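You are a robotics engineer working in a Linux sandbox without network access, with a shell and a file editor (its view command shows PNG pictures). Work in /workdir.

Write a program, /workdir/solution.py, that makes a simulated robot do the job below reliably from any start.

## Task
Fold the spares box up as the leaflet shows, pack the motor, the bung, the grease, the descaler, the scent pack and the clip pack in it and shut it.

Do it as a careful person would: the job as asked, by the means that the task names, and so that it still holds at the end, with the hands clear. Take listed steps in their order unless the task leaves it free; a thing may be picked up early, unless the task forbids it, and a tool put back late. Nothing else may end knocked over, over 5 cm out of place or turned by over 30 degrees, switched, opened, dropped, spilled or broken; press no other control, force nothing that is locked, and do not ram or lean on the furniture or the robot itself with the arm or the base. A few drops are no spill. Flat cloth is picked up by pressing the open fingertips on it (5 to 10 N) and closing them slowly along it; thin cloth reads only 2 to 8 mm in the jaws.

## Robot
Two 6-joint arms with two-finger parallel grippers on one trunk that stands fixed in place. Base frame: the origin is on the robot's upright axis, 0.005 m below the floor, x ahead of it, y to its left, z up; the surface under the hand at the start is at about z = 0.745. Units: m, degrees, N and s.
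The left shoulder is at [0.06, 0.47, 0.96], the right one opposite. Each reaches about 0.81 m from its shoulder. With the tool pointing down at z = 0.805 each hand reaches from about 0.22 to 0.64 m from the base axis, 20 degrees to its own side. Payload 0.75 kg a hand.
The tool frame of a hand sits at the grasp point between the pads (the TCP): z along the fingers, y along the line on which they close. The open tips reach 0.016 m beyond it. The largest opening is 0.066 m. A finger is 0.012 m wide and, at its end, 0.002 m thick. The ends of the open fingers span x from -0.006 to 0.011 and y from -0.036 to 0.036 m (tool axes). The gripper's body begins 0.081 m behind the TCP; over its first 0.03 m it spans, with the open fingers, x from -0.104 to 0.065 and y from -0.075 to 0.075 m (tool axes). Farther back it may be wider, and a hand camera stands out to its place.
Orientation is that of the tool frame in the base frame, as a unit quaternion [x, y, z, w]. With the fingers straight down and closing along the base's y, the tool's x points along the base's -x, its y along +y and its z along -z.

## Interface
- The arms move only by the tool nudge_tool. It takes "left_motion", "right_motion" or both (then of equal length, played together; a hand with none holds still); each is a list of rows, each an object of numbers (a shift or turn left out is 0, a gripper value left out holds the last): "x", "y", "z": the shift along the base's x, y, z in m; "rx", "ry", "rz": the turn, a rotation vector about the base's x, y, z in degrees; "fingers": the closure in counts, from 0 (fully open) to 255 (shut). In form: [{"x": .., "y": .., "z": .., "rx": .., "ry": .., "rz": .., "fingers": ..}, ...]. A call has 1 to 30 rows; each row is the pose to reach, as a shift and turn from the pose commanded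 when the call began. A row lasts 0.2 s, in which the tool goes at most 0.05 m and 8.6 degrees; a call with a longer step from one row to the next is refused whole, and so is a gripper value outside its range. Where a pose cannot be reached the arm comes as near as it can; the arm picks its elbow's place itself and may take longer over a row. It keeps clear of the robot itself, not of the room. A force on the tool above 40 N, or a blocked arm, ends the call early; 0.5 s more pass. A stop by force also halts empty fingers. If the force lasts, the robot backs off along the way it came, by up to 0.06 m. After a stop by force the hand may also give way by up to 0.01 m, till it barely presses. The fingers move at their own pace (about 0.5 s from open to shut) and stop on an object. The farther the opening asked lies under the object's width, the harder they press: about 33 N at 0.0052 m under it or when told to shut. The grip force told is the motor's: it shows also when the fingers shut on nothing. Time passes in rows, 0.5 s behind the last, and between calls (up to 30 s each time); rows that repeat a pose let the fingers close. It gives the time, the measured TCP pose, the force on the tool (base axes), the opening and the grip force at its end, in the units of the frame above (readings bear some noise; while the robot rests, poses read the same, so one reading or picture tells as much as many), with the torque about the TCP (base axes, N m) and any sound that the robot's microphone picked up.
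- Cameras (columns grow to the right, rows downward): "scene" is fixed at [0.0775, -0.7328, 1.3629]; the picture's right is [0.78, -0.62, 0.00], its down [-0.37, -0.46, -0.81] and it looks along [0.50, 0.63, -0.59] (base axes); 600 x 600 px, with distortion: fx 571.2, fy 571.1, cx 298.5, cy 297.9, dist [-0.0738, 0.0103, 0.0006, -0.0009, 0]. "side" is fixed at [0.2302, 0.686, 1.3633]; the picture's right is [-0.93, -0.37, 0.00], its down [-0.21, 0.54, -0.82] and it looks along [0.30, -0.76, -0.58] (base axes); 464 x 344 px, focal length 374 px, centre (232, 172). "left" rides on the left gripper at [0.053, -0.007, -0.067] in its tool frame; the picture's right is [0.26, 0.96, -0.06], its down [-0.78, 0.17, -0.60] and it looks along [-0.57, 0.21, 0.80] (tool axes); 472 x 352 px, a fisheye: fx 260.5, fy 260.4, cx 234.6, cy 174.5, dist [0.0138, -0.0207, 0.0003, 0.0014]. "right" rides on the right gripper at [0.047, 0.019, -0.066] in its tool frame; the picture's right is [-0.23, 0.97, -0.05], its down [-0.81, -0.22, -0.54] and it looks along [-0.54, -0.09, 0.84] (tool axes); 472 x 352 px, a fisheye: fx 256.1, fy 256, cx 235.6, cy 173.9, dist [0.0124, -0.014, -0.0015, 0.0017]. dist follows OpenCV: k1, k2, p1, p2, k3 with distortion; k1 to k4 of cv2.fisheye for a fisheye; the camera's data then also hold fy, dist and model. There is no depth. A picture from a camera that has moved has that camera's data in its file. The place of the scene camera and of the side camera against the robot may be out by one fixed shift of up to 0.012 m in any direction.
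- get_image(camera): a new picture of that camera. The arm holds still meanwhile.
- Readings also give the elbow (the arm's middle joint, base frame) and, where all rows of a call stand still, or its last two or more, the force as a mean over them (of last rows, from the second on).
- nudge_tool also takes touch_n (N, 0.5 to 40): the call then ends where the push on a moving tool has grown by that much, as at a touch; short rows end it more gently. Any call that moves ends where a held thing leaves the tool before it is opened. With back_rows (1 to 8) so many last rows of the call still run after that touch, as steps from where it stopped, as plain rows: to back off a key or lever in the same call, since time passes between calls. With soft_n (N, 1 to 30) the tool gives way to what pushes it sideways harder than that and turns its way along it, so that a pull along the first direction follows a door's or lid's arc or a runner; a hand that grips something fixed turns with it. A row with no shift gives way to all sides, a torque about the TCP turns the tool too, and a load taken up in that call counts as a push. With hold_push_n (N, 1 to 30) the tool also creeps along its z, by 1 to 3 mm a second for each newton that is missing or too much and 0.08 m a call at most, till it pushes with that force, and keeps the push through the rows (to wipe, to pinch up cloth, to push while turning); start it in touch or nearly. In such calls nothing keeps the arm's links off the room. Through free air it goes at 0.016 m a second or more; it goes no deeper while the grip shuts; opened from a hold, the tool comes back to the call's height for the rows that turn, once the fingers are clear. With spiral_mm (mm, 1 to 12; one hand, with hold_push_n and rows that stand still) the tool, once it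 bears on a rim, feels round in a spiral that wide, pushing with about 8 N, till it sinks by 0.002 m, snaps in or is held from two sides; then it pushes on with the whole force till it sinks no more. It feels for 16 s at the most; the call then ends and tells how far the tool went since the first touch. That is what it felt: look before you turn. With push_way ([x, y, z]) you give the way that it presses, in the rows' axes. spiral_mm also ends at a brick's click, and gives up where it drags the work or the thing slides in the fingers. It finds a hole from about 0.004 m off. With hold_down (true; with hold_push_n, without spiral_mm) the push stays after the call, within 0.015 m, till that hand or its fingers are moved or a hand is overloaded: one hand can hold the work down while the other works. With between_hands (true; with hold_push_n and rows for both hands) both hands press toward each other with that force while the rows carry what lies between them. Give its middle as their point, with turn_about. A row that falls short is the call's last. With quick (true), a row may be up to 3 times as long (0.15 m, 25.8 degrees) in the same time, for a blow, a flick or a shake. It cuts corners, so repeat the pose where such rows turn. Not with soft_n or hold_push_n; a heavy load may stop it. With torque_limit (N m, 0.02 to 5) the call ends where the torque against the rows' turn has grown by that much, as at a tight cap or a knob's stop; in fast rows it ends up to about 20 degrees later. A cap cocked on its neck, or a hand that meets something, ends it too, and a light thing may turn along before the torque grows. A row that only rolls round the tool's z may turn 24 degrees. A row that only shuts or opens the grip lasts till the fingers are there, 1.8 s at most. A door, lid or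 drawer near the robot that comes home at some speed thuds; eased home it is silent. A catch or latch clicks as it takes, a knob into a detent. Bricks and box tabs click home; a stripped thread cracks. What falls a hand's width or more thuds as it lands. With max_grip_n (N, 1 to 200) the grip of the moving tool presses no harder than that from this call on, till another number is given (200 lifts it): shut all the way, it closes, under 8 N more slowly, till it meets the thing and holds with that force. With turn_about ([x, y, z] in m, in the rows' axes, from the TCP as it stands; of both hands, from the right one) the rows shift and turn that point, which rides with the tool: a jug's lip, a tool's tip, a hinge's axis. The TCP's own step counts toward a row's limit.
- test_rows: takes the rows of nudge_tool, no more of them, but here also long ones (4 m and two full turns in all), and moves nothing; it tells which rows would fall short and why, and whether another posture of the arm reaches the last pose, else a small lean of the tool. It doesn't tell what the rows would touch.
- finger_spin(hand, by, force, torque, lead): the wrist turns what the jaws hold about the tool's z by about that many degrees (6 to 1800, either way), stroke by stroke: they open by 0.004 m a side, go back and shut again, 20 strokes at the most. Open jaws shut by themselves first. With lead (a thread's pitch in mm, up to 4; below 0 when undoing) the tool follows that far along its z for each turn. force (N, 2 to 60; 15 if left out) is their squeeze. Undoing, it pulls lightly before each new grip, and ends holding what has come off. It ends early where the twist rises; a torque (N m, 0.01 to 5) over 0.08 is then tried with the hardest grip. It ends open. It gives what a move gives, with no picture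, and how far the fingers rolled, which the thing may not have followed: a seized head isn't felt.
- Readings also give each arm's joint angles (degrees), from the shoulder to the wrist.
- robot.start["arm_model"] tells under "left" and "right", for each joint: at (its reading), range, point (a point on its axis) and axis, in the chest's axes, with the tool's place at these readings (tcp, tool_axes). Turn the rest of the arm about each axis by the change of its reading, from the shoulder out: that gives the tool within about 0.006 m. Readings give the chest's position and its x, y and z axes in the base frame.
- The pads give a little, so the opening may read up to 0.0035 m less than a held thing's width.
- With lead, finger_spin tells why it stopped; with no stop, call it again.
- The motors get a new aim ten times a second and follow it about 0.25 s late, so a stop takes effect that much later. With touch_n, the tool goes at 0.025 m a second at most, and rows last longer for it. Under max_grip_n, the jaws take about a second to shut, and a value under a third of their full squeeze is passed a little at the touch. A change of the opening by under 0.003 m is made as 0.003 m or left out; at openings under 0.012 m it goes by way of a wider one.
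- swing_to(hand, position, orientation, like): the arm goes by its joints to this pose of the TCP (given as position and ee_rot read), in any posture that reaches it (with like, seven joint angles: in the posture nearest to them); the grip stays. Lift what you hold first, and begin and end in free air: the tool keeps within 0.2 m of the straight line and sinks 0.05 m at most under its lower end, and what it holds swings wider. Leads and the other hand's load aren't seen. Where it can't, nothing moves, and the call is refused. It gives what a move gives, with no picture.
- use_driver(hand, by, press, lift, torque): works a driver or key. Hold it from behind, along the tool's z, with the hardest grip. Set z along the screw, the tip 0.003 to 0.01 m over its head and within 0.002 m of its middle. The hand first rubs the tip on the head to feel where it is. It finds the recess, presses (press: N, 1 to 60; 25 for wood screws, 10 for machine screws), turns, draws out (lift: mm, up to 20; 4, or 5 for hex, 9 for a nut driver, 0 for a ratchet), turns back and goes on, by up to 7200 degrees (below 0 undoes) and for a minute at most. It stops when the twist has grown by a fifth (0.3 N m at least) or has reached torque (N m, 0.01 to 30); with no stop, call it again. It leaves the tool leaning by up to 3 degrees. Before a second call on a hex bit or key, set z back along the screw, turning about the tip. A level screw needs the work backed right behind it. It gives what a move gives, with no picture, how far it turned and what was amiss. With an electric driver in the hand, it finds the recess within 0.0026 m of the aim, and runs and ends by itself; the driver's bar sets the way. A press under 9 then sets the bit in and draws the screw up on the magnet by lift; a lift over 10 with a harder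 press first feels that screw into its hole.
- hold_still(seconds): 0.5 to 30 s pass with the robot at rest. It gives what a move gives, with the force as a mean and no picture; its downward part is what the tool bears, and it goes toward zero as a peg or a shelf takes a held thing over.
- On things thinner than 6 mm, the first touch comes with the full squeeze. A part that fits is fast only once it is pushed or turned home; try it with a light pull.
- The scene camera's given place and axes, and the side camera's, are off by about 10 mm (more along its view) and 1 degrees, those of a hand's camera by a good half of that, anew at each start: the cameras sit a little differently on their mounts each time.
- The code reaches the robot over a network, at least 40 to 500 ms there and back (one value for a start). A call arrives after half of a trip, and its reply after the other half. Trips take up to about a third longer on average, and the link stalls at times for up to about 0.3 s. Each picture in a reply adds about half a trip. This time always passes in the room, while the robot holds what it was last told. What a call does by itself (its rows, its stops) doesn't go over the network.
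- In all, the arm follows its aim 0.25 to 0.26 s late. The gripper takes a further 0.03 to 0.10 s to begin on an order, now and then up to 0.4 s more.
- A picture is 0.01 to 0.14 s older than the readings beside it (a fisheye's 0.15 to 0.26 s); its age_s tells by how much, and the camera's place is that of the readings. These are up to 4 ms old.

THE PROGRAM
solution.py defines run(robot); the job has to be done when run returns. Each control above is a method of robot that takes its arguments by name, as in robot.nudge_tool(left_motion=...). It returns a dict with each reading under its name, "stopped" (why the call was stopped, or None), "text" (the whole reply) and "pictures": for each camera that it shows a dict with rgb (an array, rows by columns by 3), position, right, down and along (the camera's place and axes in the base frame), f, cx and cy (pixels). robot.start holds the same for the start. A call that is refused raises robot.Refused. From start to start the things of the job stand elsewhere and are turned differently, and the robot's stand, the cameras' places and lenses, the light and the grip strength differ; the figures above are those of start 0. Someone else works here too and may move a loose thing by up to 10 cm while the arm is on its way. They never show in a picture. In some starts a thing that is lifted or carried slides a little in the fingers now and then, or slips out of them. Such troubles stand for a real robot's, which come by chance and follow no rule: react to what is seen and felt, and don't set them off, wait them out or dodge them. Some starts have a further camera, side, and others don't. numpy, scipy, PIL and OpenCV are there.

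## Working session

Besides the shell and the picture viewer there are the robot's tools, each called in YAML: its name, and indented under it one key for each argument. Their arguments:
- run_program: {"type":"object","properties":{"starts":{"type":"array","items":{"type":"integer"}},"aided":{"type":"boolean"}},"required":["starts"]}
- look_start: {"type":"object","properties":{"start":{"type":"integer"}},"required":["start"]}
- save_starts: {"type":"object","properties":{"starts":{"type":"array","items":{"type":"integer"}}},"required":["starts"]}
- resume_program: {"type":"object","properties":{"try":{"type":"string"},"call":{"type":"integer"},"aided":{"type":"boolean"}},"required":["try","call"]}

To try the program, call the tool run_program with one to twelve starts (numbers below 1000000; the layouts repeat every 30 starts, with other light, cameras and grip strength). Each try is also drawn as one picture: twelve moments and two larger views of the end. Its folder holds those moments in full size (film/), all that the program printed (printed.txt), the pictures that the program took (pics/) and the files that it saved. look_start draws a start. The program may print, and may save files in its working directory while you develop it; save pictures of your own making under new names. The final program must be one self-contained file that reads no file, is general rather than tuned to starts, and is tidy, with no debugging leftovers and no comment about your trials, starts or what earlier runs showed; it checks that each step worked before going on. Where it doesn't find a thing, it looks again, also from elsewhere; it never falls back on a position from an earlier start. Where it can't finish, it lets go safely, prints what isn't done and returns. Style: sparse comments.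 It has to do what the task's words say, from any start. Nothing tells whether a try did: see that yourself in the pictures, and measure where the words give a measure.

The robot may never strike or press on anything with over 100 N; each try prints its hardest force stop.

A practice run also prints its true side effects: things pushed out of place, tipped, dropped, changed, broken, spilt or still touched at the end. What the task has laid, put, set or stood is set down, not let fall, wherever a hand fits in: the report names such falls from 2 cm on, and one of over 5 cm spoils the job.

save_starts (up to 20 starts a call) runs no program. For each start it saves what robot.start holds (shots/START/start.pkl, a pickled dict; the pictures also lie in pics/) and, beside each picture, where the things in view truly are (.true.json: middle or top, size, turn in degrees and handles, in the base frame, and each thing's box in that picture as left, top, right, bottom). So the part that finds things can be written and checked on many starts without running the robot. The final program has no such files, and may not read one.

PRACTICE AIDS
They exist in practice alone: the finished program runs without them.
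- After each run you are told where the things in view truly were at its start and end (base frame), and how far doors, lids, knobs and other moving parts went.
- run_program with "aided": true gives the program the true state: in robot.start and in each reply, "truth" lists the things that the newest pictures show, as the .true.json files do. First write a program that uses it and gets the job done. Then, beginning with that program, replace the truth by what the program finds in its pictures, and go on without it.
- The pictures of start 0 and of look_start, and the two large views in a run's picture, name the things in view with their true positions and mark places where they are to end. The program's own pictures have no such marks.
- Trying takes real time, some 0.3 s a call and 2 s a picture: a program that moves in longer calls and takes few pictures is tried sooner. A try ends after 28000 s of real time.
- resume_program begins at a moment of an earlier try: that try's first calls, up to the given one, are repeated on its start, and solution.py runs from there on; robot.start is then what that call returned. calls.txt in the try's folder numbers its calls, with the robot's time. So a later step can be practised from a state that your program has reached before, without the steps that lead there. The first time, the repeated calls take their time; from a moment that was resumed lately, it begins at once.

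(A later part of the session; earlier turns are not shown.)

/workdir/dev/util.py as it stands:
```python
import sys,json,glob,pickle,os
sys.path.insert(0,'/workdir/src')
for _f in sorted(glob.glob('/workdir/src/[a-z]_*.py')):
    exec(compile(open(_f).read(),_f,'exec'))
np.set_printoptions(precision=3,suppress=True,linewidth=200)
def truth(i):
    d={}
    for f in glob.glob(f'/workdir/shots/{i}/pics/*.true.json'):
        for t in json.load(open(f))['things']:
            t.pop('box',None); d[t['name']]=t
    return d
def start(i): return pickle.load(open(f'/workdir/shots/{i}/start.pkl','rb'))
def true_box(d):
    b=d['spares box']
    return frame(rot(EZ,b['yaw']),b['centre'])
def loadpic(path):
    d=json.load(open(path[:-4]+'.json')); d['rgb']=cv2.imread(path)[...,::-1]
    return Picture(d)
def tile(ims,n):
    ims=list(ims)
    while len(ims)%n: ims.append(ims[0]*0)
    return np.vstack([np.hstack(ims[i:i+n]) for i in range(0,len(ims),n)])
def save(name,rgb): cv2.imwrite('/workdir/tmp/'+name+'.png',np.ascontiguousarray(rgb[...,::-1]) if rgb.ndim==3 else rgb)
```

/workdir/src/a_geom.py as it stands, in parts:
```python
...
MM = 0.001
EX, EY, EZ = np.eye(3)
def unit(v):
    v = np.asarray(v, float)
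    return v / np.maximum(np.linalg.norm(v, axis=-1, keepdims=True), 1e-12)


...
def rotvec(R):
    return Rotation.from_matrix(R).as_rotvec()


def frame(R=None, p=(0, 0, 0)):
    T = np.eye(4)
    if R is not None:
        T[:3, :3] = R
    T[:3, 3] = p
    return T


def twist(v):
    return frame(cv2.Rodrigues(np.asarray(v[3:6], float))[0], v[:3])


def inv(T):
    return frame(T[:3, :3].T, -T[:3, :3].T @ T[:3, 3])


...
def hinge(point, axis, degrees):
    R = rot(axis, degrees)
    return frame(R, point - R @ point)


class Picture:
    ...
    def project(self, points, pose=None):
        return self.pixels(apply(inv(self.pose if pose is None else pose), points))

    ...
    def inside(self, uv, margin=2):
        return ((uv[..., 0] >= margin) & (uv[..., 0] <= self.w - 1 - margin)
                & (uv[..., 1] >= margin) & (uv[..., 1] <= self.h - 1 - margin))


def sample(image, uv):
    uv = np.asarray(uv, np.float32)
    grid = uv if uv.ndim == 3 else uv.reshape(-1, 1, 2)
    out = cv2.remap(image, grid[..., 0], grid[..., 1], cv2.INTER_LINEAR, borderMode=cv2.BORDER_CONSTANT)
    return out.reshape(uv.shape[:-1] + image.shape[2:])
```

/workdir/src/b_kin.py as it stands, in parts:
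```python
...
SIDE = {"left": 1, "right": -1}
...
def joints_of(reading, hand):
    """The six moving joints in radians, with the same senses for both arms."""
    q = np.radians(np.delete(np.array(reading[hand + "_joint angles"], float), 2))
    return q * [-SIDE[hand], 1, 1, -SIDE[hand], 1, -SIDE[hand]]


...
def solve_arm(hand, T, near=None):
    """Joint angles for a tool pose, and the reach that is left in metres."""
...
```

run_program:
  starts: [0,21]
  aided: true

```text
start 0: the program ran to its end; ended at 224 s after 182 calls; force stops 0; side effects: none; picture: runs/004_start0/film.png
truly, at the start (base frame, m): spares box middle [0.449, -0.099, 0.746], turned -7.0 degrees; motor middle [0.711, 0.199, 0.761], turned -169.0 degrees; spares box inside top [0.449, -0.097, 0.748], turned -7.0 degrees; bung middle [0.517, -0.365, 0.756], turned -32.0 degrees; grease middle [0.347, -0.419, 0.757], turned 35.0 degrees; descaler middle [0.472, 0.325, 0.757], turned -125.0 degrees; scent pack middle [0.461, 0.253, 0.758], turned -16.0 degrees; clip pack middle [0.549, -0.453, 0.753], turned 55.0 degrees; spares box left front ear middle [0.319, -0.191, 0.746], turned to -0.0 degrees (shut 90.0, open 0.0); spares box inner wall middle [0.428, -0.262, 0.746], turned to -0.0 degrees (shut 90.0, open 0.0); spares box wall top middle [0.432, -0.234, 0.746], turned to -0.0 degrees (shut 90.0, open 0.0); spares box front wall middle [0.436, -0.205, 0.746], turned to -0.0 degrees (shut 90.0, open 0.0); spares box left back ear middle [0.347, 0.022, 0.746], turned to 0.0 degrees (shut 90.0, open 0.0); spares box left lid wing middle [0.37, 0.125, 0.746], turned to 0.0 degrees (shut 90.0, open 0.0); spares box left side middle [0.333, -0.084, 0.746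], turned to 0.0 degrees (shut 90.0, open 0.0); spares box right front ear middle [0.552, -0.22, 0.746], turned to -0.0 degrees (shut 90.0, open 0.0)
truly, at the end (base frame, m): spares box middle [0.449, -0.099, 0.746], turned -7.0 degrees; motor middle [0.711, 0.199, 0.761], turned -169.0 degrees; spares box inside top [0.449, -0.097, 0.748], turned -7.0 degrees; bung middle [0.517, -0.365, 0.756], turned -32.0 degrees; grease middle [0.347, -0.419, 0.757], turned 35.0 degrees; descaler middle [0.472, 0.325, 0.757], turned -125.0 degrees; scent pack middle [0.461, 0.253, 0.758], turned -16.0 degrees; clip pack middle [0.549, -0.453, 0.753], turned 55.0 degrees; spares box left front ear middle [0.319, -0.191, 0.746], turned to -0.0 degrees (shut 90.0, open 0.0); spares box left side middle [0.333, -0.084, 0.746], turned to 0.0 degrees (shut 90.0, open 0.0); spares box front wall middle [0.436, -0.205, 0.746], turned to -0.0 degrees (shut 90.0, open 0.0); spares box wall top middle [0.432, -0.234, 0.746], turned to -0.0 degrees (shut 90.0, open 0.0); spares box inner wall middle [0.428, -0.262, 0.746], turned to -0.0 degrees (shut 90.0, open 0.0); spares box left back ear middle [0.347, 0.022, 0.746], turned to 0.0 degrees (shut 90.0, open 0.0); spares box back wall middle [0.463, 0.008, 0.746], turned to -0.0 degrees (shut 90.0, open 0.0); spares box right front ear middle [0.552, -0.22, 0.746], turned to -0.0 degrees (shut 90.0, open 0.0)
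truly, parts that move: spares box left front ear turns from 90 (shut) to 0 (open) degrees: -0 at the start, -0 to -0 on the way, -0 at the end; spares box inner wall turns from 90 (shut) to 0 (open) degrees: -0 at the start, -0 to -0 on the way, -0 at the end; spares box wall top turns from 90 (shut) to 0 (open) degrees: -0 at the start, -0 to -0 on the way, -0 at the end; spares box front wall turns from 90 (shut) to 0 (open) degrees: -0 at the start, -0 to -0 on the way, -0 at the end; spares box left back ear turns from 90 (shut) to 0 (open) degrees: 0 at the start, 0 to 0 on the way, 0 at the end; spares box left lid wing turns from 90 (shut) to 0 (open) degrees: 0 at the start, 0 to 0 on the way, 0 at the end; spares box left side turns from 90 (shut) to 0 (open) degrees: 0 at the start, 0 to 0 on the way, 0 at the end; spares box right front ear turns from 90 (shut) to 0 (open) degrees: -0 at the start, -0 to -0 on the way, -0 at the end
real time 165

start 21: the program ran to its end; ended at 318 s after 182 calls; force stops 0; side effects: none; picture: runs/004_start21/film.png
truly, at the start (base frame, m): spares box middle [0.398, 0.012, 0.747], turned -2.0 degrees; motor middle [0.555, 0.48, 0.76], turned 17.0 degrees; spares box inside top [0.398, 0.013, 0.748], turned -2.0 degrees; bung middle [0.4, 0.423, 0.756], turned 64.0 degrees; grease middle [0.532, -0.232, 0.756], turned 166.0 degrees; descaler middle [0.581, 0.314, 0.757], turned 69.0 degrees; scent pack middle [0.711, -0.208, 0.758], turned 161.0 degrees; clip pack middle [0.424, -0.312, 0.754], turned -153.0 degrees; spares box wall top middle [0.392, -0.124, 0.747], turned to -0.0 degrees (shut 90.0, open 0.0); spares box front wall middle [0.393, -0.096, 0.747], turned to -0.0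 degrees (shut 90.0, open 0.0); spares box left front ear middle [0.277, -0.091, 0.747], turned to -0.0 degrees (shut 90.0, open 0.0); spares box inner wall middle [0.391, -0.153, 0.747], turned to -0.0 degrees (shut 90.0, open 0.0); spares box left side middle [0.28, 0.016, 0.747], turned to -0.0 degrees (shut 90.0, open 0.0); spares box left back ear middle [0.285, 0.123, 0.747], turned to 0.0 degrees (shut 90.0, open 0.0); spares box left lid wing middle [0.299, 0.228, 0.747], turned to 0.0 degrees (shut 90.0, open 0.0); spares box right front ear middle [0.51, -0.1, 0.747], turned to -0.0 degrees (shut 90.0, open 0.0)
truly, at the end (base frame, m): spares box middle [0.398, 0.012, 0.747], turned -2.0 degrees; motor middle [0.555, 0.48, 0.76], turned 17.0 degrees; spares box inside top [0.398, 0.013, 0.748], turned -2.0 degrees; bung middle [0.4, 0.423, 0.756], turned 64.0 degrees; grease middle [0.532, -0.232, 0.756], turned 166.0 degrees; descaler middle [0.581, 0.314, 0.757], turned 69.0 degrees; scent pack middle [0.711, -0.208, 0.758], turned 161.0 degrees; clip pack middle [0.424, -0.312, 0.754], turned -153.0 degrees; spares box back wall middle [0.402, 0.119, 0.747], turned to -0.0 degrees (shut 90.0, open 0.0); spares box lid middle [0.405, 0.221, 0.747], turned to 0.0 degrees (shut 90.0, open 0.0); spares box right back ear middle [0.518, 0.114, 0.747], turned to 0.0 degrees (shut 90.0, open 0.0); spares box right lid wing middle [0.512, 0.22, 0.747], turned to 0.0 degrees (shut 90.0, open 0.0); spares box left back ear middle [0.285, 0.123, 0.747], turned to 0.0 degrees (shut 90.0, open 0.0); spares box left lid wing middle [0.299, 0.228, 0.747], turned to 0.0 degrees (shut 90.0, open 0.0); spares box lid flap middle [0.409, 0.318, 0.747], turned to 0.0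 degrees (shut 90.0, open 0.0); spares box right side middle [0.515, 0.007, 0.747], turned to 0.0 degrees (shut 90.0, open 0.0)
truly, parts that move: spares box wall top turns from 90 (shut) to 0 (open) degrees: -0 at the start, -0 to -0 on the way, -0 at the end; spares box front wall turns from 90 (shut) to 0 (open) degrees: -0 at the start, -0 to -0 on the way, -0 at the end; spares box left front ear turns from 90 (shut) to 0 (open) degrees: -0 at the start, -0 to -0 on the way, -0 at the end; spares box inner wall turns from 90 (shut) to 0 (open) degrees: -0 at the start, -0 to -0 on the way, -0 at the end; spares box left side turns from 90 (shut) to 0 (open) degrees: -0 at the start, -0 to -0 on the way, -0 at the end; spares box left back ear turns from 90 (shut) to 0 (open) degrees: 0 at the start, 0 to 0 on the way, 0 at the end; spares box left lid wing turns from 90 (shut) to 0 (open) degrees: 0 at the start, 0 to 0 on the way, 0 at the end; spares box right front ear turns from 90 (shut) to 0 (open) degrees: -0 at the start, -0 to -0 on the way, -0 at the end
real time 208
```

```bash
cd /workdir && python3 - <<'E'
exec(open('/workdir/dev/util.py').read())
fs=sorted(glob.glob('runs/004_start0/pics/*_right.png'))[1:9]+sorted(glob.glob('runs/004_start21/pics/*_left.png'))[1:9]
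save('a',tile([loadpic(f).rgb for f in fs],4))
for run in ('004_start0','004_start21'):
    L=pickle.load(open(f'runs/{run}/log.pkl','rb'))
    last={h:joints_of(L[0][2],h) for h in SIDE}
    D={h:[] for h in SIDE}
    for i,(n,kw,r) in enumerate(L[:-1]):
        if n=='swing_to' and 'refused' not in r:
            h=kw['hand'];T=frame(Rotation.from_quat(kw['orientation']).as_matrix(),kw['position'])
            if L[i+1][0]=='hold_still':
                q=joints_of(L[i+1][2],h);qc=solve_arm(h,T,q)[0]
                D[h].append(np.r_[np.degrees(q-qc),np.sign(q-last[h]),(np.array(L[i+1][2][h+'_position'])-T[:3,3])*1000,np.degrees(q-joints_of(r,h))])
            last[h]=joints_of(r,h)
    for h in D:
        d=np.array(D[h]);print(run,h)
        if h=='left':
            with np.printoptions(precision=2):print(d[:8])
        for j in range(6):
            A=np.c_[np.ones(len(d)),d[:,6+j]];c=np.linalg.lstsq(A,d[:,j],rcond=None)[0];print(j,c,np.std(d[:,j]-A@c).round(3))
E
```

```text
004_start0 left
[[ -0.12   0.47   1.11  -0.5    0.    -0.28  -1.     1.    -1.     1.    -1.     1.    -4.31   1.25 -12.75   0.     0.1   -0.2    0.1    0.     0.1 ]
 [ -0.21   0.55   0.15  -0.06   0.03   0.38   1.     1.     1.    -1.    -1.    -1.    -2.54   0.5   -6.15   0.     0.     0.    -0.2    0.    -0.3 ]
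 [ -0.18   1.62  -0.1    0.17   0.42  -0.     1.    -1.     1.    -1.    -1.     1.    -2.8    0.91 -10.1    0.     0.     0.1   -0.1    0.     0.1 ]
 [ -0.04   0.37   0.79   0.23   0.21   0.4    1.     1.    -1.    -1.     1.    -1.    -5.33   3.56  -6.59   0.     0.    -0.2   -0.2    0.1    0.  ]
 [  0.18   0.34   0.07  -0.17   0.26   0.11  -1.     1.     1.     1.    -1.    -1.     0.69   2.45  -3.35   0.     0.     0.     0.1    0.     0.  ]
 [ -0.28   0.44   0.98   0.09   0.11  -0.34   1.     1.    -1.    -1.     1.     1.    -5.85   2.37  -9.38   0.     0.    -0.1   -0.1    0.1    0.  ]
 [  0.06   0.51   1.06  -0.22   0.03   0.18  -1.     1.    -1.     1.     1.    -1.    -2.69   5.62  -9.84   0.     0.1    0.     0.     0.     0.  ]
 [ -0.23   0.86   0.04  -0.34   0.28   0.31   1.    -1.     1.     1.    -1.     1.    -1.67   0.21  -5.77   0.    -0.1    0.1    0.    -0.1    0.  ]]
0 [-0.012 -0.181] 0.096
1 [ 0.953 -0.453] 0.268
2 [ 0.549 -0.407] 0.17
3 [ 0.058 -0.073] 0.326
4 [ 0.096 -0.013] 0.16
5 [ 0.042 -0.307] 0.27
004_start0 right
0 [ 0.038 -0.305] 0.076
1 [ 0.892 -0.46 ] 0.273
2 [ 0.48  -0.365] 0.168
3 [-0.042 -0.197] 0.225
4 [ 0.114 -0.138] 0.199
5 [-0.051 -0.405] 0.252
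004_start21 left
[[  0.05   0.38   0.87   0.08   0.2   -0.28  -1.     1.    -1.     1.    -1.     1.    -2.84   5.9   -6.85   0.     0.1    0.     0.    -0.1    0.  ]
 [ -0.28   0.92   0.09   0.37   0.14  -0.18   1.    -1.     1.    -1.     1.     1.    -2.     0.11  -4.8    0.    -0.3    0.2    0.     0.     0.1 ]
 [ -0.07   0.26   0.82   0.06  -0.02   0.41   1.     1.    -1.    -1.     1.    -1.    -5.33   1.56  -4.59   0.     0.2   -0.3   -0.3    0.1    0.  ]
 [  0.26   0.47   1.01  -0.02  -0.16   0.22  -1.     1.    -1.    -1.    -1.    -1.    -3.84   4.85 -10.07   0.     0.1   -0.1    0.1    0.1   -0.4 ]
 [  0.18   0.33   1.24   0.01   0.39  -0.45  -1.     1.    -1.    -1.    -1.     1.    -0.08   4.31  -9.26   0.     0.1    0.     0.     0.     0.  ]
 [ -0.31   1.2    0.12   0.26   0.15  -0.51   1.    -1.     1.     1.     1.     1.    -2.35   0.37  -9.18   0.     0.     0.     0.2    0.2    0.  ]
 [  0.2    0.3    0.42  -0.33   0.26   0.33  -1.     1.     1.     1.     1.    -1.    -0.79   4.02  -4.54   0.     0.     0.     0.1    0.    -0.1 ]
 [ -0.25   1.28   0.81   0.38  -0.05  -0.23   1.    -1.    -1.    -1.     1.     1.    -2.95  -0.16 -12.28   0.2    0.    -0.2   -0.2    0.1    0.3 ]]
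0 [-0.027 -0.211] 0.081
1 [ 0.805 -0.416] 0.207
2 [ 0.543 -0.427] 0.219
3 [ 0.145 -0.061] 0.181
4 [ 0.051 -0.055] 0.19
5 [-0.013 -0.29 ] 0.196
004_start21 right
0 [ 0.025 -0.233] 0.111
1 [ 1.129 -0.573] 0.236
2 [ 0.516 -0.379] 0.224
3 [-0.125 -0.194] 0.269
4 [ 0.097 -0.064] 0.197
5 [-0.008 -0.269] 0.282
```

View /workdir/tmp/a.png

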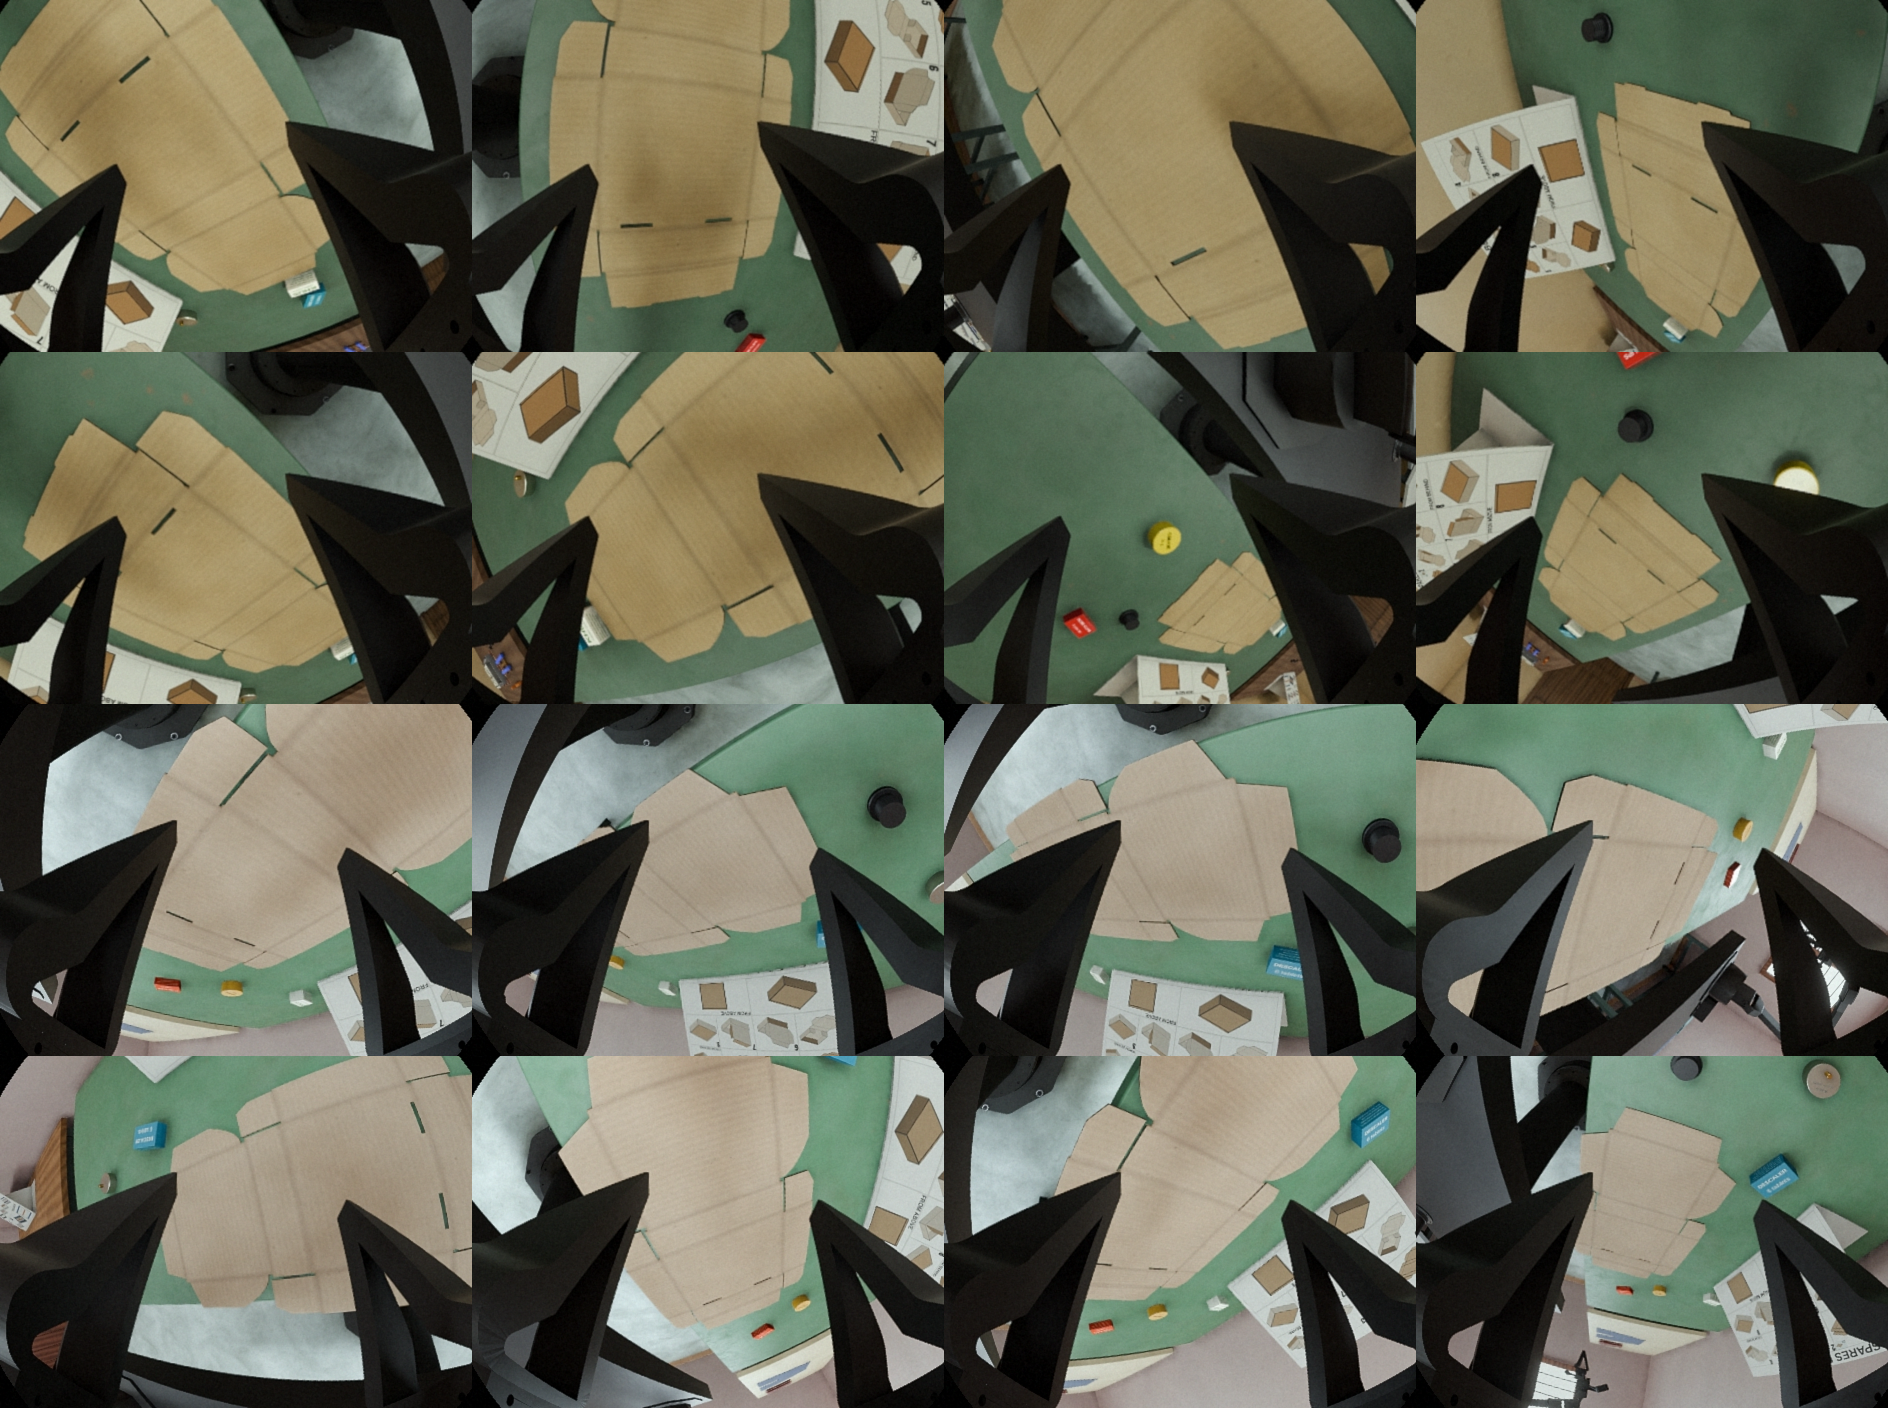

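```bash
cd /workdir && cat > src/c_box.py <<'E'
# Box frame: origin in the middle of the bottom panel, y toward the lid, z up; lengths in mm.
HALF_CARD = 1.6


def _mirrored(half):
    return half + [(-x, y) for x, y in reversed(half)]


def _panels():
    """name: (parent, point on the crease, axis of folding, outline in the flat blank)."""
    panels = {
        "bottom": (None, (0, 0), EX, _mirrored([(91.6, -81.6), (91.6, 81.6)])),
        "front": ("bottom", (0, -81.6), -EX, _mirrored([(91.6, -132.6), (91.6, -81.6)])),
        "rim": ("front", (0, -132.6), -EX, _mirrored([(87.5, -139.2), (87.5, -132.6)])),
        "inner": ("rim", (0, -139.2), -EX,
                  _mirrored([(32, -188), (33.5, -191), (64.5, -191), (66, -188), (85, -188), (87.5, -139.2)])),
        "back": ("bottom", (0, 81.6), EX, _mirrored([(91.6, 81.6), (91.6, 132.6)])),
        "lid": ("back", (0, 132.6), EX, _mirrored([(87, 132.6), (87, 285.3)])),
        "flap": ("lid", (0, 285.3), EX, _mirrored([(82, 285.3), (70, 327.5)])),
    }
    for s in (-1, 1):
        def sided(points):
            return [(s * x, y) for x, y in points][::s]
        panels["side", s] = ("bottom", (s * 91.6, 0), -s * EY, sided([(91.6, -78), (143, -78), (143, 78), (91.6, 78)]))
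        panels["front ear", s] = (("side", s), (0, -78), -EX,
                                  sided([(94, -137), (131, -137), (141, -118), (141, -78), (94, -78)]))
        panels["back ear", s] = (("side", s), (0, 78), EX,
                                 sided([(94, 78), (141, 78), (141, 116), (131, 135), (94, 135)]))
        panels["wing", s] = ("lid", (s * 87, 0), -s * EY,
                             sided([(87, 139), (101, 144), (113, 155), (123, 170), (129, 187), (129, 261), (87, 279)]))
    return {name: (parent, np.append(pivot, 0) * MM, axis, np.array(outline, float) * MM)
            for name, (parent, pivot, axis, outline) in panels.items()}


PANELS = _panels()


def panel_frames(angles):
    frames = {None: np.eye(4)}
    for name, (parent, pivot, axis, _) in PANELS.items():
        frames[name] = frames[parent] @ hinge(pivot, axis, angles.get(name, 0))
    return frames


def within(outline, points):
    x, y = points[..., 0, None], points[..., 1, None]
    a, b = outline, np.roll(outline, -1, 0)
    crossing = (a[:, 1] > y) != (b[:, 1] > y)
    at = a[:, 0] + (y - a[:, 1]) * (b[:, 0] - a[:, 0]) / (b[:, 1] - a[:, 1] + 1e-12)
    return (crossing & (x < at)).sum(-1) % 2 == 1


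def _cut_edges(step=5 * MM):
    """name: points along the panel's cut edges, with their outward normals."""
    edges = {}
    for name, (_, _, _, outline) in PANELS.items():
        points, normals = [], []
        for a, b in zip(outline, np.roll(outline, -1, 0)):
            count = int(np.linalg.norm(b - a) / step)
            normal = unit([b[1] - a[1], a[0] - b[0]])
            for i in range(count):
                p = a + (b - a) * (i + 0.5) / count
                if not any(within(other[3], p + normal * 0.3 * MM) for other in PANELS.values()):
                    points.append([*p, 0])
                    normals.append([*normal, 0])
        edges[name] = np.reshape(points, (-1, 3)), np.reshape(normals, (-1, 3))
    return edges


CUT_EDGES = _cut_edges()


def _blank_outline():
    points = np.vstack([e[0] for e in CUT_EDGES.values()])
    normals = np.vstack([e[1] for e in CUT_EDGES.values()])
    free = ~np.any([within(p[3], points + normals * 6 * MM) for p in PANELS.values()], 0)
    return points[free] + EZ * HALF_CARD * MM, normals[free]


OUTLINE = _blank_outline()
E
cat > dev/fit0.py <<'E'
def cardness(pic):
    f=cv2.GaussianBlur(pic.rgb.astype(np.float32),(0,0),0.8)
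    return f
def flat_fit(pic,C,ranges=(30,20,12,7,4,3,3),w=(1,-.7,0)):
    """C: camera pose in box frame"""
    P,N=OUTLINE
    f=cardness(pic); red=np.log((f[...,0]+8)/(f[...,1]+8)); lum=f.max(2)
    feat=f@np.array(w,np.float32)
    dark=cv2.morphologyEx((lum<45).astype(np.uint8),cv2.MORPH_OPEN,np.ones((7,7),np.uint8))
    dark=cv2.dilate(dark,np.ones((7,7),np.uint8)).astype(np.float32)
    for rg in ranges:
        uv=pic.project(P,C); t=unit(pic.project(P+np.cross(N,EZ)*MM,C)-uv); n=np.c_[t[:,1],-t[:,0]]
        n*=np.sign(((pic.project(P+N*MM,C)-uv)*n).sum(1))[:,None]
        s=np.arange(-rg-3,rg+3.01,.5)
        g=uv[:,None]+n[:,None]*s[:,None]
        pr=sample(feat,g); rr=sample(red,g)
        gr=(pr[:,4:-8]-pr[:,8:-4]); ok=(rr[:,:-12]>0.03)&(rr[:,12:]<rr[:,:-12]-.1)&(sample(dark,g)[:,6:-6]<.5)&pic.inside(g[:,6:-6],5)
        sc=np.where(ok,gr,0); k=sc.argmax(1); i=np.arange(len(k))
        good=(sc[i,k]>10)&(k>0)&(k<sc.shape[1]-1); k=np.clip(k,1,sc.shape[1]-2)
        a,b,c=gr[i,k-1],gr[i,k],gr[i,k+1]
        d=s[6:-6][k]+.5*np.clip(.5*(a-c)/np.minimum(a-2*b+c,-1e-6),-1,1)
        tgt=(uv+n*d[:,None])[good]; nn=n[good]; PP=P[good]
        if good.sum()<20: return None
        fun=lambda x:((pic.project(PP,C@twist(x))-tgt)*nn).sum(1)
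        r=least_squares(fun,np.zeros(6),loss='cauchy',f_scale=max(.5,rg/6),x_scale=[.001]*3+[.004]*3)
        C=C@twist(r.x)
    return C,r.fun,good,tgt,nn
E
cat > dev/an1.py <<'E'
exec(open('/workdir/dev/util.py').read()); exec(open('/workdir/dev/fit0.py').read())
s=4
X,Y=np.meshgrid(np.arange(-160*s,160*s+1)/s,np.arange(-205*s,340*s)/s)
G=np.stack([X,Y,X*0+1.6],-1)*MM
acc=np.zeros(X.shape);wt=np.zeros(X.shape)+1e-9
out={};RES=[]
for run,i in (('004_start0',0),('004_start21',21)):
    B=true_box(truth(i))
    for f in sorted(glob.glob(f'runs/{run}/pics/*_left.png')+glob.glob(f'runs/{run}/pics/*_right.png')):
        p=loadpic(f); C0=inv(B)@p.pose
        r=flat_fit(p,C0)
        if r is None: print(f,'none');continue
        C,res,good,tgt,nn=r; D=B@C@inv(p.pose)
        out[f]=r
        if len(out)%8==0: print(f[-18:],good.sum(),np.median(abs(res)).round(2),((B@C)[:3,3]-p.pose[:3,3])*1000,np.degrees(rotvec(D[:3,:3])))
        if np.median(abs(res))<.6:
            uv=p.project(G,C); im=sample(p.rgb[...,0].astype(np.float32),uv)
            dark=cv2.dilate(cv2.morphologyEx((p.rgb.max(2)<55).astype(np.uint8),cv2.MORPH_OPEN,np.ones((7,7),np.uint8)),np.ones((9,9),np.uint8))
            v=C[:3,3]-G;dd=np.linalg.norm(v,axis=-1)
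            w=p.inside(uv,4)*(sample(dark,uv)==0)*(v[...,2]/dd)**6/dd**4
            acc+=im*w/np.percentile(p.rgb[...,0],85);wt+=w
pickle.dump(out,open('tmp/fits.pkl','wb'))
im=(acc+acc[:,::-1])/(wt+wt[:,::-1]);np.save('tmp/top.npy',im)
im=cv2.cvtColor(np.clip(im*220,0,255).astype(np.uint8),cv2.COLOR_GRAY2RGB)
for n,(_,_,_,o) in PANELS.items():
    cv2.polylines(im,[np.round((o/MM+[160,205])*s).astype(np.int32)],True,(255,0,0),1)
save('a',np.hstack([im[:1100,160*s:],im[1080:2180,160*s:]]))
E
python3 dev/an1.py
```

```text
pics/022_right.png 143 0.34 [-7.831 16.599  3.967] [-1.723 -3.978  4.077]
pics/051_right.png 251 0.12 [-1.525  6.516  2.844] [-4.856 -0.116  3.506]
pics/080_right.png 237 0.15 [-1.133  9.122  4.306] [-4.    -2.36   4.001]
pics/109_right.png 244 0.2 [-1.856 12.001  0.09 ] [-2.915 -4.311  2.887]
/pics/138_left.png 292 0.2 [ 0.661 -3.913  0.097] [ 0.888 -1.24  -3.295]
/pics/165_left.png 178 0.2 [-0.195 -0.381 -2.387] [-0.557 -1.55  -2.892]
/pics/192_left.png 281 0.18 [-2.571 -7.416  1.435] [ 1.7   -0.997 -2.973]
pics/000_right.png 104 0.15 [8.331 7.129 0.612] [-3.157  0.014  0.151]
pics/032_right.png 224 0.16 [-1.785  1.859  5.955] [-2.354  0.793  1.228]
pics/062_right.png 183 0.23 [-0.86   4.383  0.77 ] [-3.175 -0.893  0.147]
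pics/093_right.png 84 0.28 [ 0.661 -7.525  1.984] [-1.241 -1.975 -0.304]
/pics/123_left.png 169 0.17 [-6.206 -9.115 -3.656] [-3.261  0.269  6.131]
/pics/151_left.png 127 0.3 [7.717 3.488 4.391] [-4.054  1.997  5.626]
/pics/178_left.png 140 0.2 [ 9.001 12.402 -0.364] [-2.747  1.97   6.605]
/pics/205_left.png 175 0.15 [-10.293  13.066  -0.226] [-2.67  -0.878  5.831]
```

View /workdir/tmp/a.png

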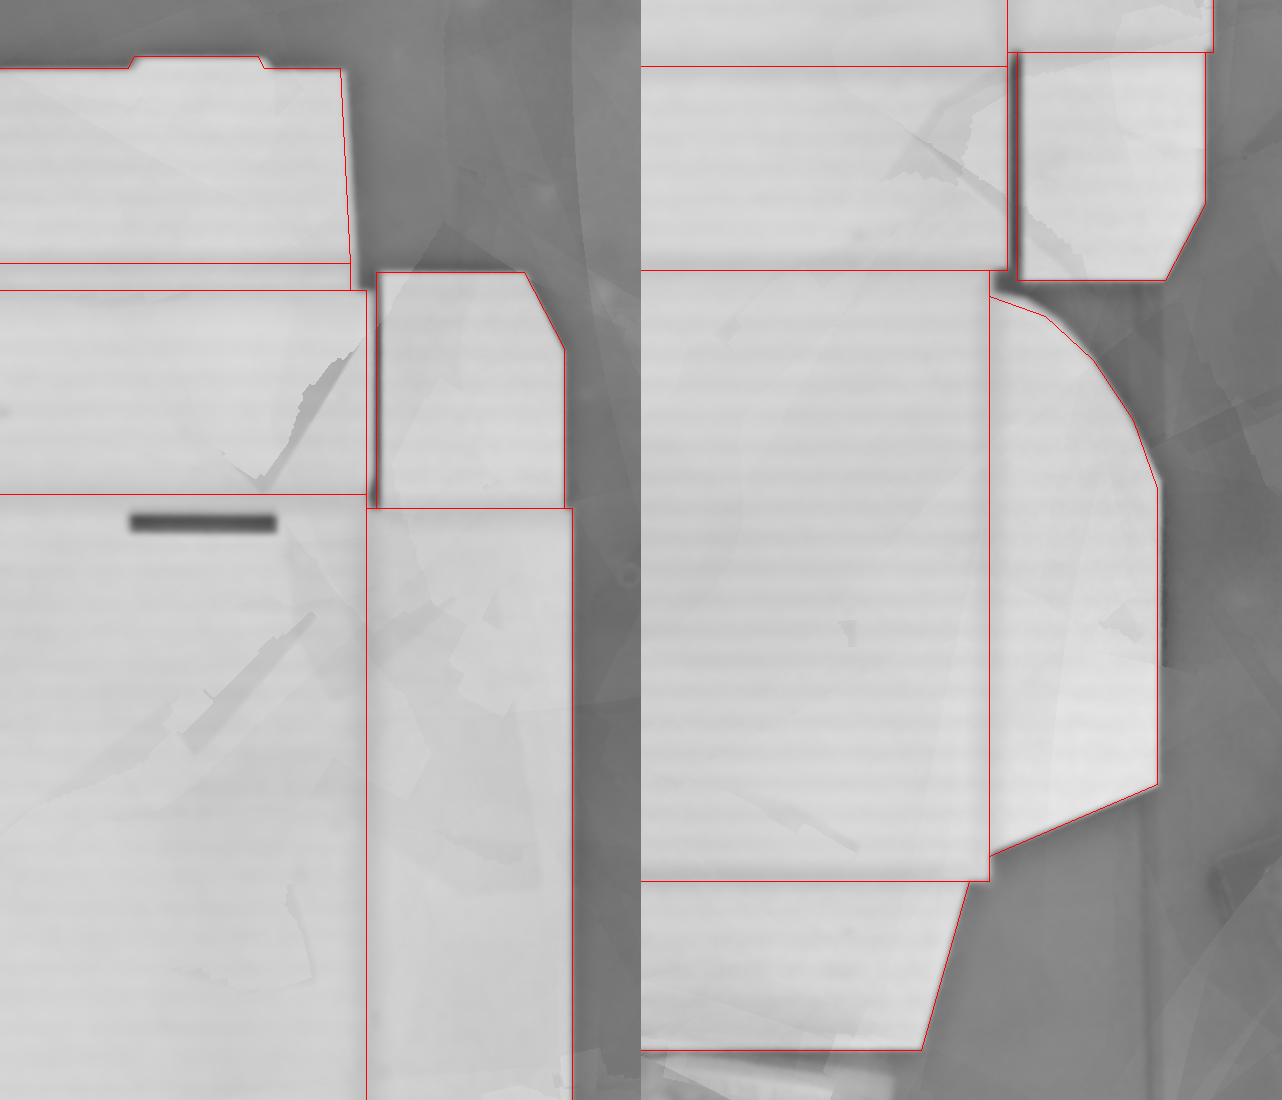

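```bash
cd /workdir && cat > dev/an2.py <<'E'
exec(open('/workdir/dev/util.py').read())
im=np.load('tmp/top.npy').astype(np.float32);s=4
def prof(p,n,r=4):
    t=np.arange(-r,r+.01,.1);tt=np.array([-n[1],n[0]])
    return t,np.mean([sample(im,((p+tt*k+n*t[:,None])+[160,205])*s) for k in(-1,0,1)],0)
for n,(_,_,_,o) in PANELS.items():
    o=o/MM
    for a,b in zip(o,np.roll(o,-1,0)):
        if a[0]+b[0]<0 or np.linalg.norm(b-a)<6: continue
        nn=unit([b[1]-a[1],a[0]-b[0]]);r=[]
        hing=any(within(q[3],((a+b)/2+nn*.3)*MM) for q in PANELS.values())
        for f in (.2,.5,.8):
            t,v=prof(a+(b-a)*f,nn,4 if hing else 2.5)
            if hing:
                w=np.maximum(np.percentile(v,50)-v,0); r.append((w*t).sum()/w.sum())
            else:
                g=np.maximum(-np.gradient(v),0)**2;r.append((g*t).sum()/g.sum())
        print(n,a,b,'crease' if hing else '',np.round(r,1))
for p,n in(((32,-74.3),(1,0)),((69,-74.3),(-1,0)),((50,-76.5),(0,1)),((50,-72),(0,-1))):
    t,v=prof(np.array(p),np.array(n),2);g=np.maximum(-np.gradient(v),0)**2;print(np.array(p)+np.array(n)*(g*t).sum()/g.sum())
E
python3 dev/an2.py
```

```text
bottom [ 91.6 -81.6] [91.6 81.6] crease [0.1 0.  1.4]
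bottom [91.6 81.6] [-91.6  81.6] crease [-0.3 -0.3 -0.3]
bottom [-91.6 -81.6] [ 91.6 -81.6] crease [-3.  -0.9 -3. ]
front [  91.6 -132.6] [ 91.6 -81.6]  [1.8 1.8 1.7]
front [ 91.6 -81.6] [-91.6 -81.6] crease [3.  0.9 3. ]
front [ -91.6 -132.6] [  91.6 -132.6] crease [-0.5 -0.2 -0.5]
rim [  87.5 -139.2] [  87.5 -132.6]  [1.6 1.6 1.7]
rim [  87.5 -132.6] [ -87.5 -132.6] crease [0.5 0.2 0.5]
rim [ -87.5 -139.2] [  87.5 -139.2] crease [-0.2 -0.5 -0.2]
inner [  33.5 -191. ] [  64.5 -191. ]  [-0.2 -0.2 -0.3]
inner [  66. -188.] [  85. -188.]  [-0.3 -0.4 -0.4]
inner [  85. -188.] [  87.5 -139.2]  [1.4 1.5 1.6]
inner [  87.5 -139.2] [ -87.5 -139.2] crease [0.2 0.5 0.2]
inner [ -32. -188.] [  32. -188.]  [-0.2 -0.3 -0.2]
back [91.6 81.6] [ 91.6 132.6]  [0.3 0.3 0.4]
back [ 91.6 132.6] [-91.6 132.6] crease [-1.5 -0.9 -1.5]
back [-91.6  81.6] [91.6 81.6] crease [0.3 0.3 0.3]
lid [ 87.  132.6] [ 87.  285.3] crease [ 0.3 -0.2 -0.2]
lid [ 87.  285.3] [-87.  285.3] crease [-1.  -1.4 -1. ]
lid [-87.  132.6] [ 87.  132.6] crease [1.6 0.9 1.6]
flap [ 82.  285.3] [ 70.  327.5]  [-0.3 -0.3 -0.2]
flap [ 70.  327.5] [-70.  327.5]  [-0.2 -0.1 -0.2]
flap [-82.  285.3] [ 82.  285.3] crease [1.2 1.4 1.2]
('side', 1) [ 91.6 -78. ] [143. -78.] crease [-2.  -1.  -0.3]
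('side', 1) [143. -78.] [143.  78.]  [-0.1 -0.2 -0.2]
('side', 1) [143.  78.] [91.6 78. ] crease [-2.7 -1.3 -0.5]
('side', 1) [91.6 78. ] [ 91.6 -78. ] crease [-0.7 -0.  -0.1]
('front ear', 1) [  94. -137.] [ 131. -137.]  [0.2 0.1 0. ]
('front ear', 1) [ 131. -137.] [ 141. -118.]  [ 0.  -0.1 -0.3]
('front ear', 1) [ 141. -118.] [141. -78.]  [ 0.1  0.  -0. ]
('front ear', 1) [141. -78.] [ 94. -78.] crease [0.3 1.  1.7]
('front ear', 1) [ 94. -78.] [  94. -137.]  [-1.3 -1.3 -1.5]
('back ear', 1) [94. 78.] [141.  78.] crease [0.6 1.3 2.6]
('back ear', 1) [141.  78.] [141. 116.]  [-0.1 -0.1 -0.1]
('back ear', 1) [141. 116.] [131. 135.]  [-0.4 -0.2 -0.1]
('back ear', 1) [131. 135.] [ 94. 135.]  [0.1 0.1 0.1]
('back ear', 1) [ 94. 135.] [94. 78.]  [-1.1 -1.1 -1.1]
('wing', 1) [ 87. 139.] [101. 144.]  [1.6 1.9 1.6]
('wing', 1) [101. 144.] [113. 155.]  [1.4 1.1 0.6]
('wing', 1) [113. 155.] [123. 170.]  [ 0.1 -0.  -0.1]
('wing', 1) [123. 170.] [129. 187.]  [0.  0.6 1.1]
('wing', 1) [129. 187.] [129. 261.]  [0.8 0.8 0.2]
('wing', 1) [129. 261.] [ 87. 279.]  [ 0.2 -0.2 -0.5]
('wing', 1) [ 87. 279.] [ 87. 139.] crease [ 0.6  0.2 -0.1]
[ 32.352 -74.3  ]
[ 69.035 -74.3  ]
[ 50.    -76.477]
[ 50.    -71.988]
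```

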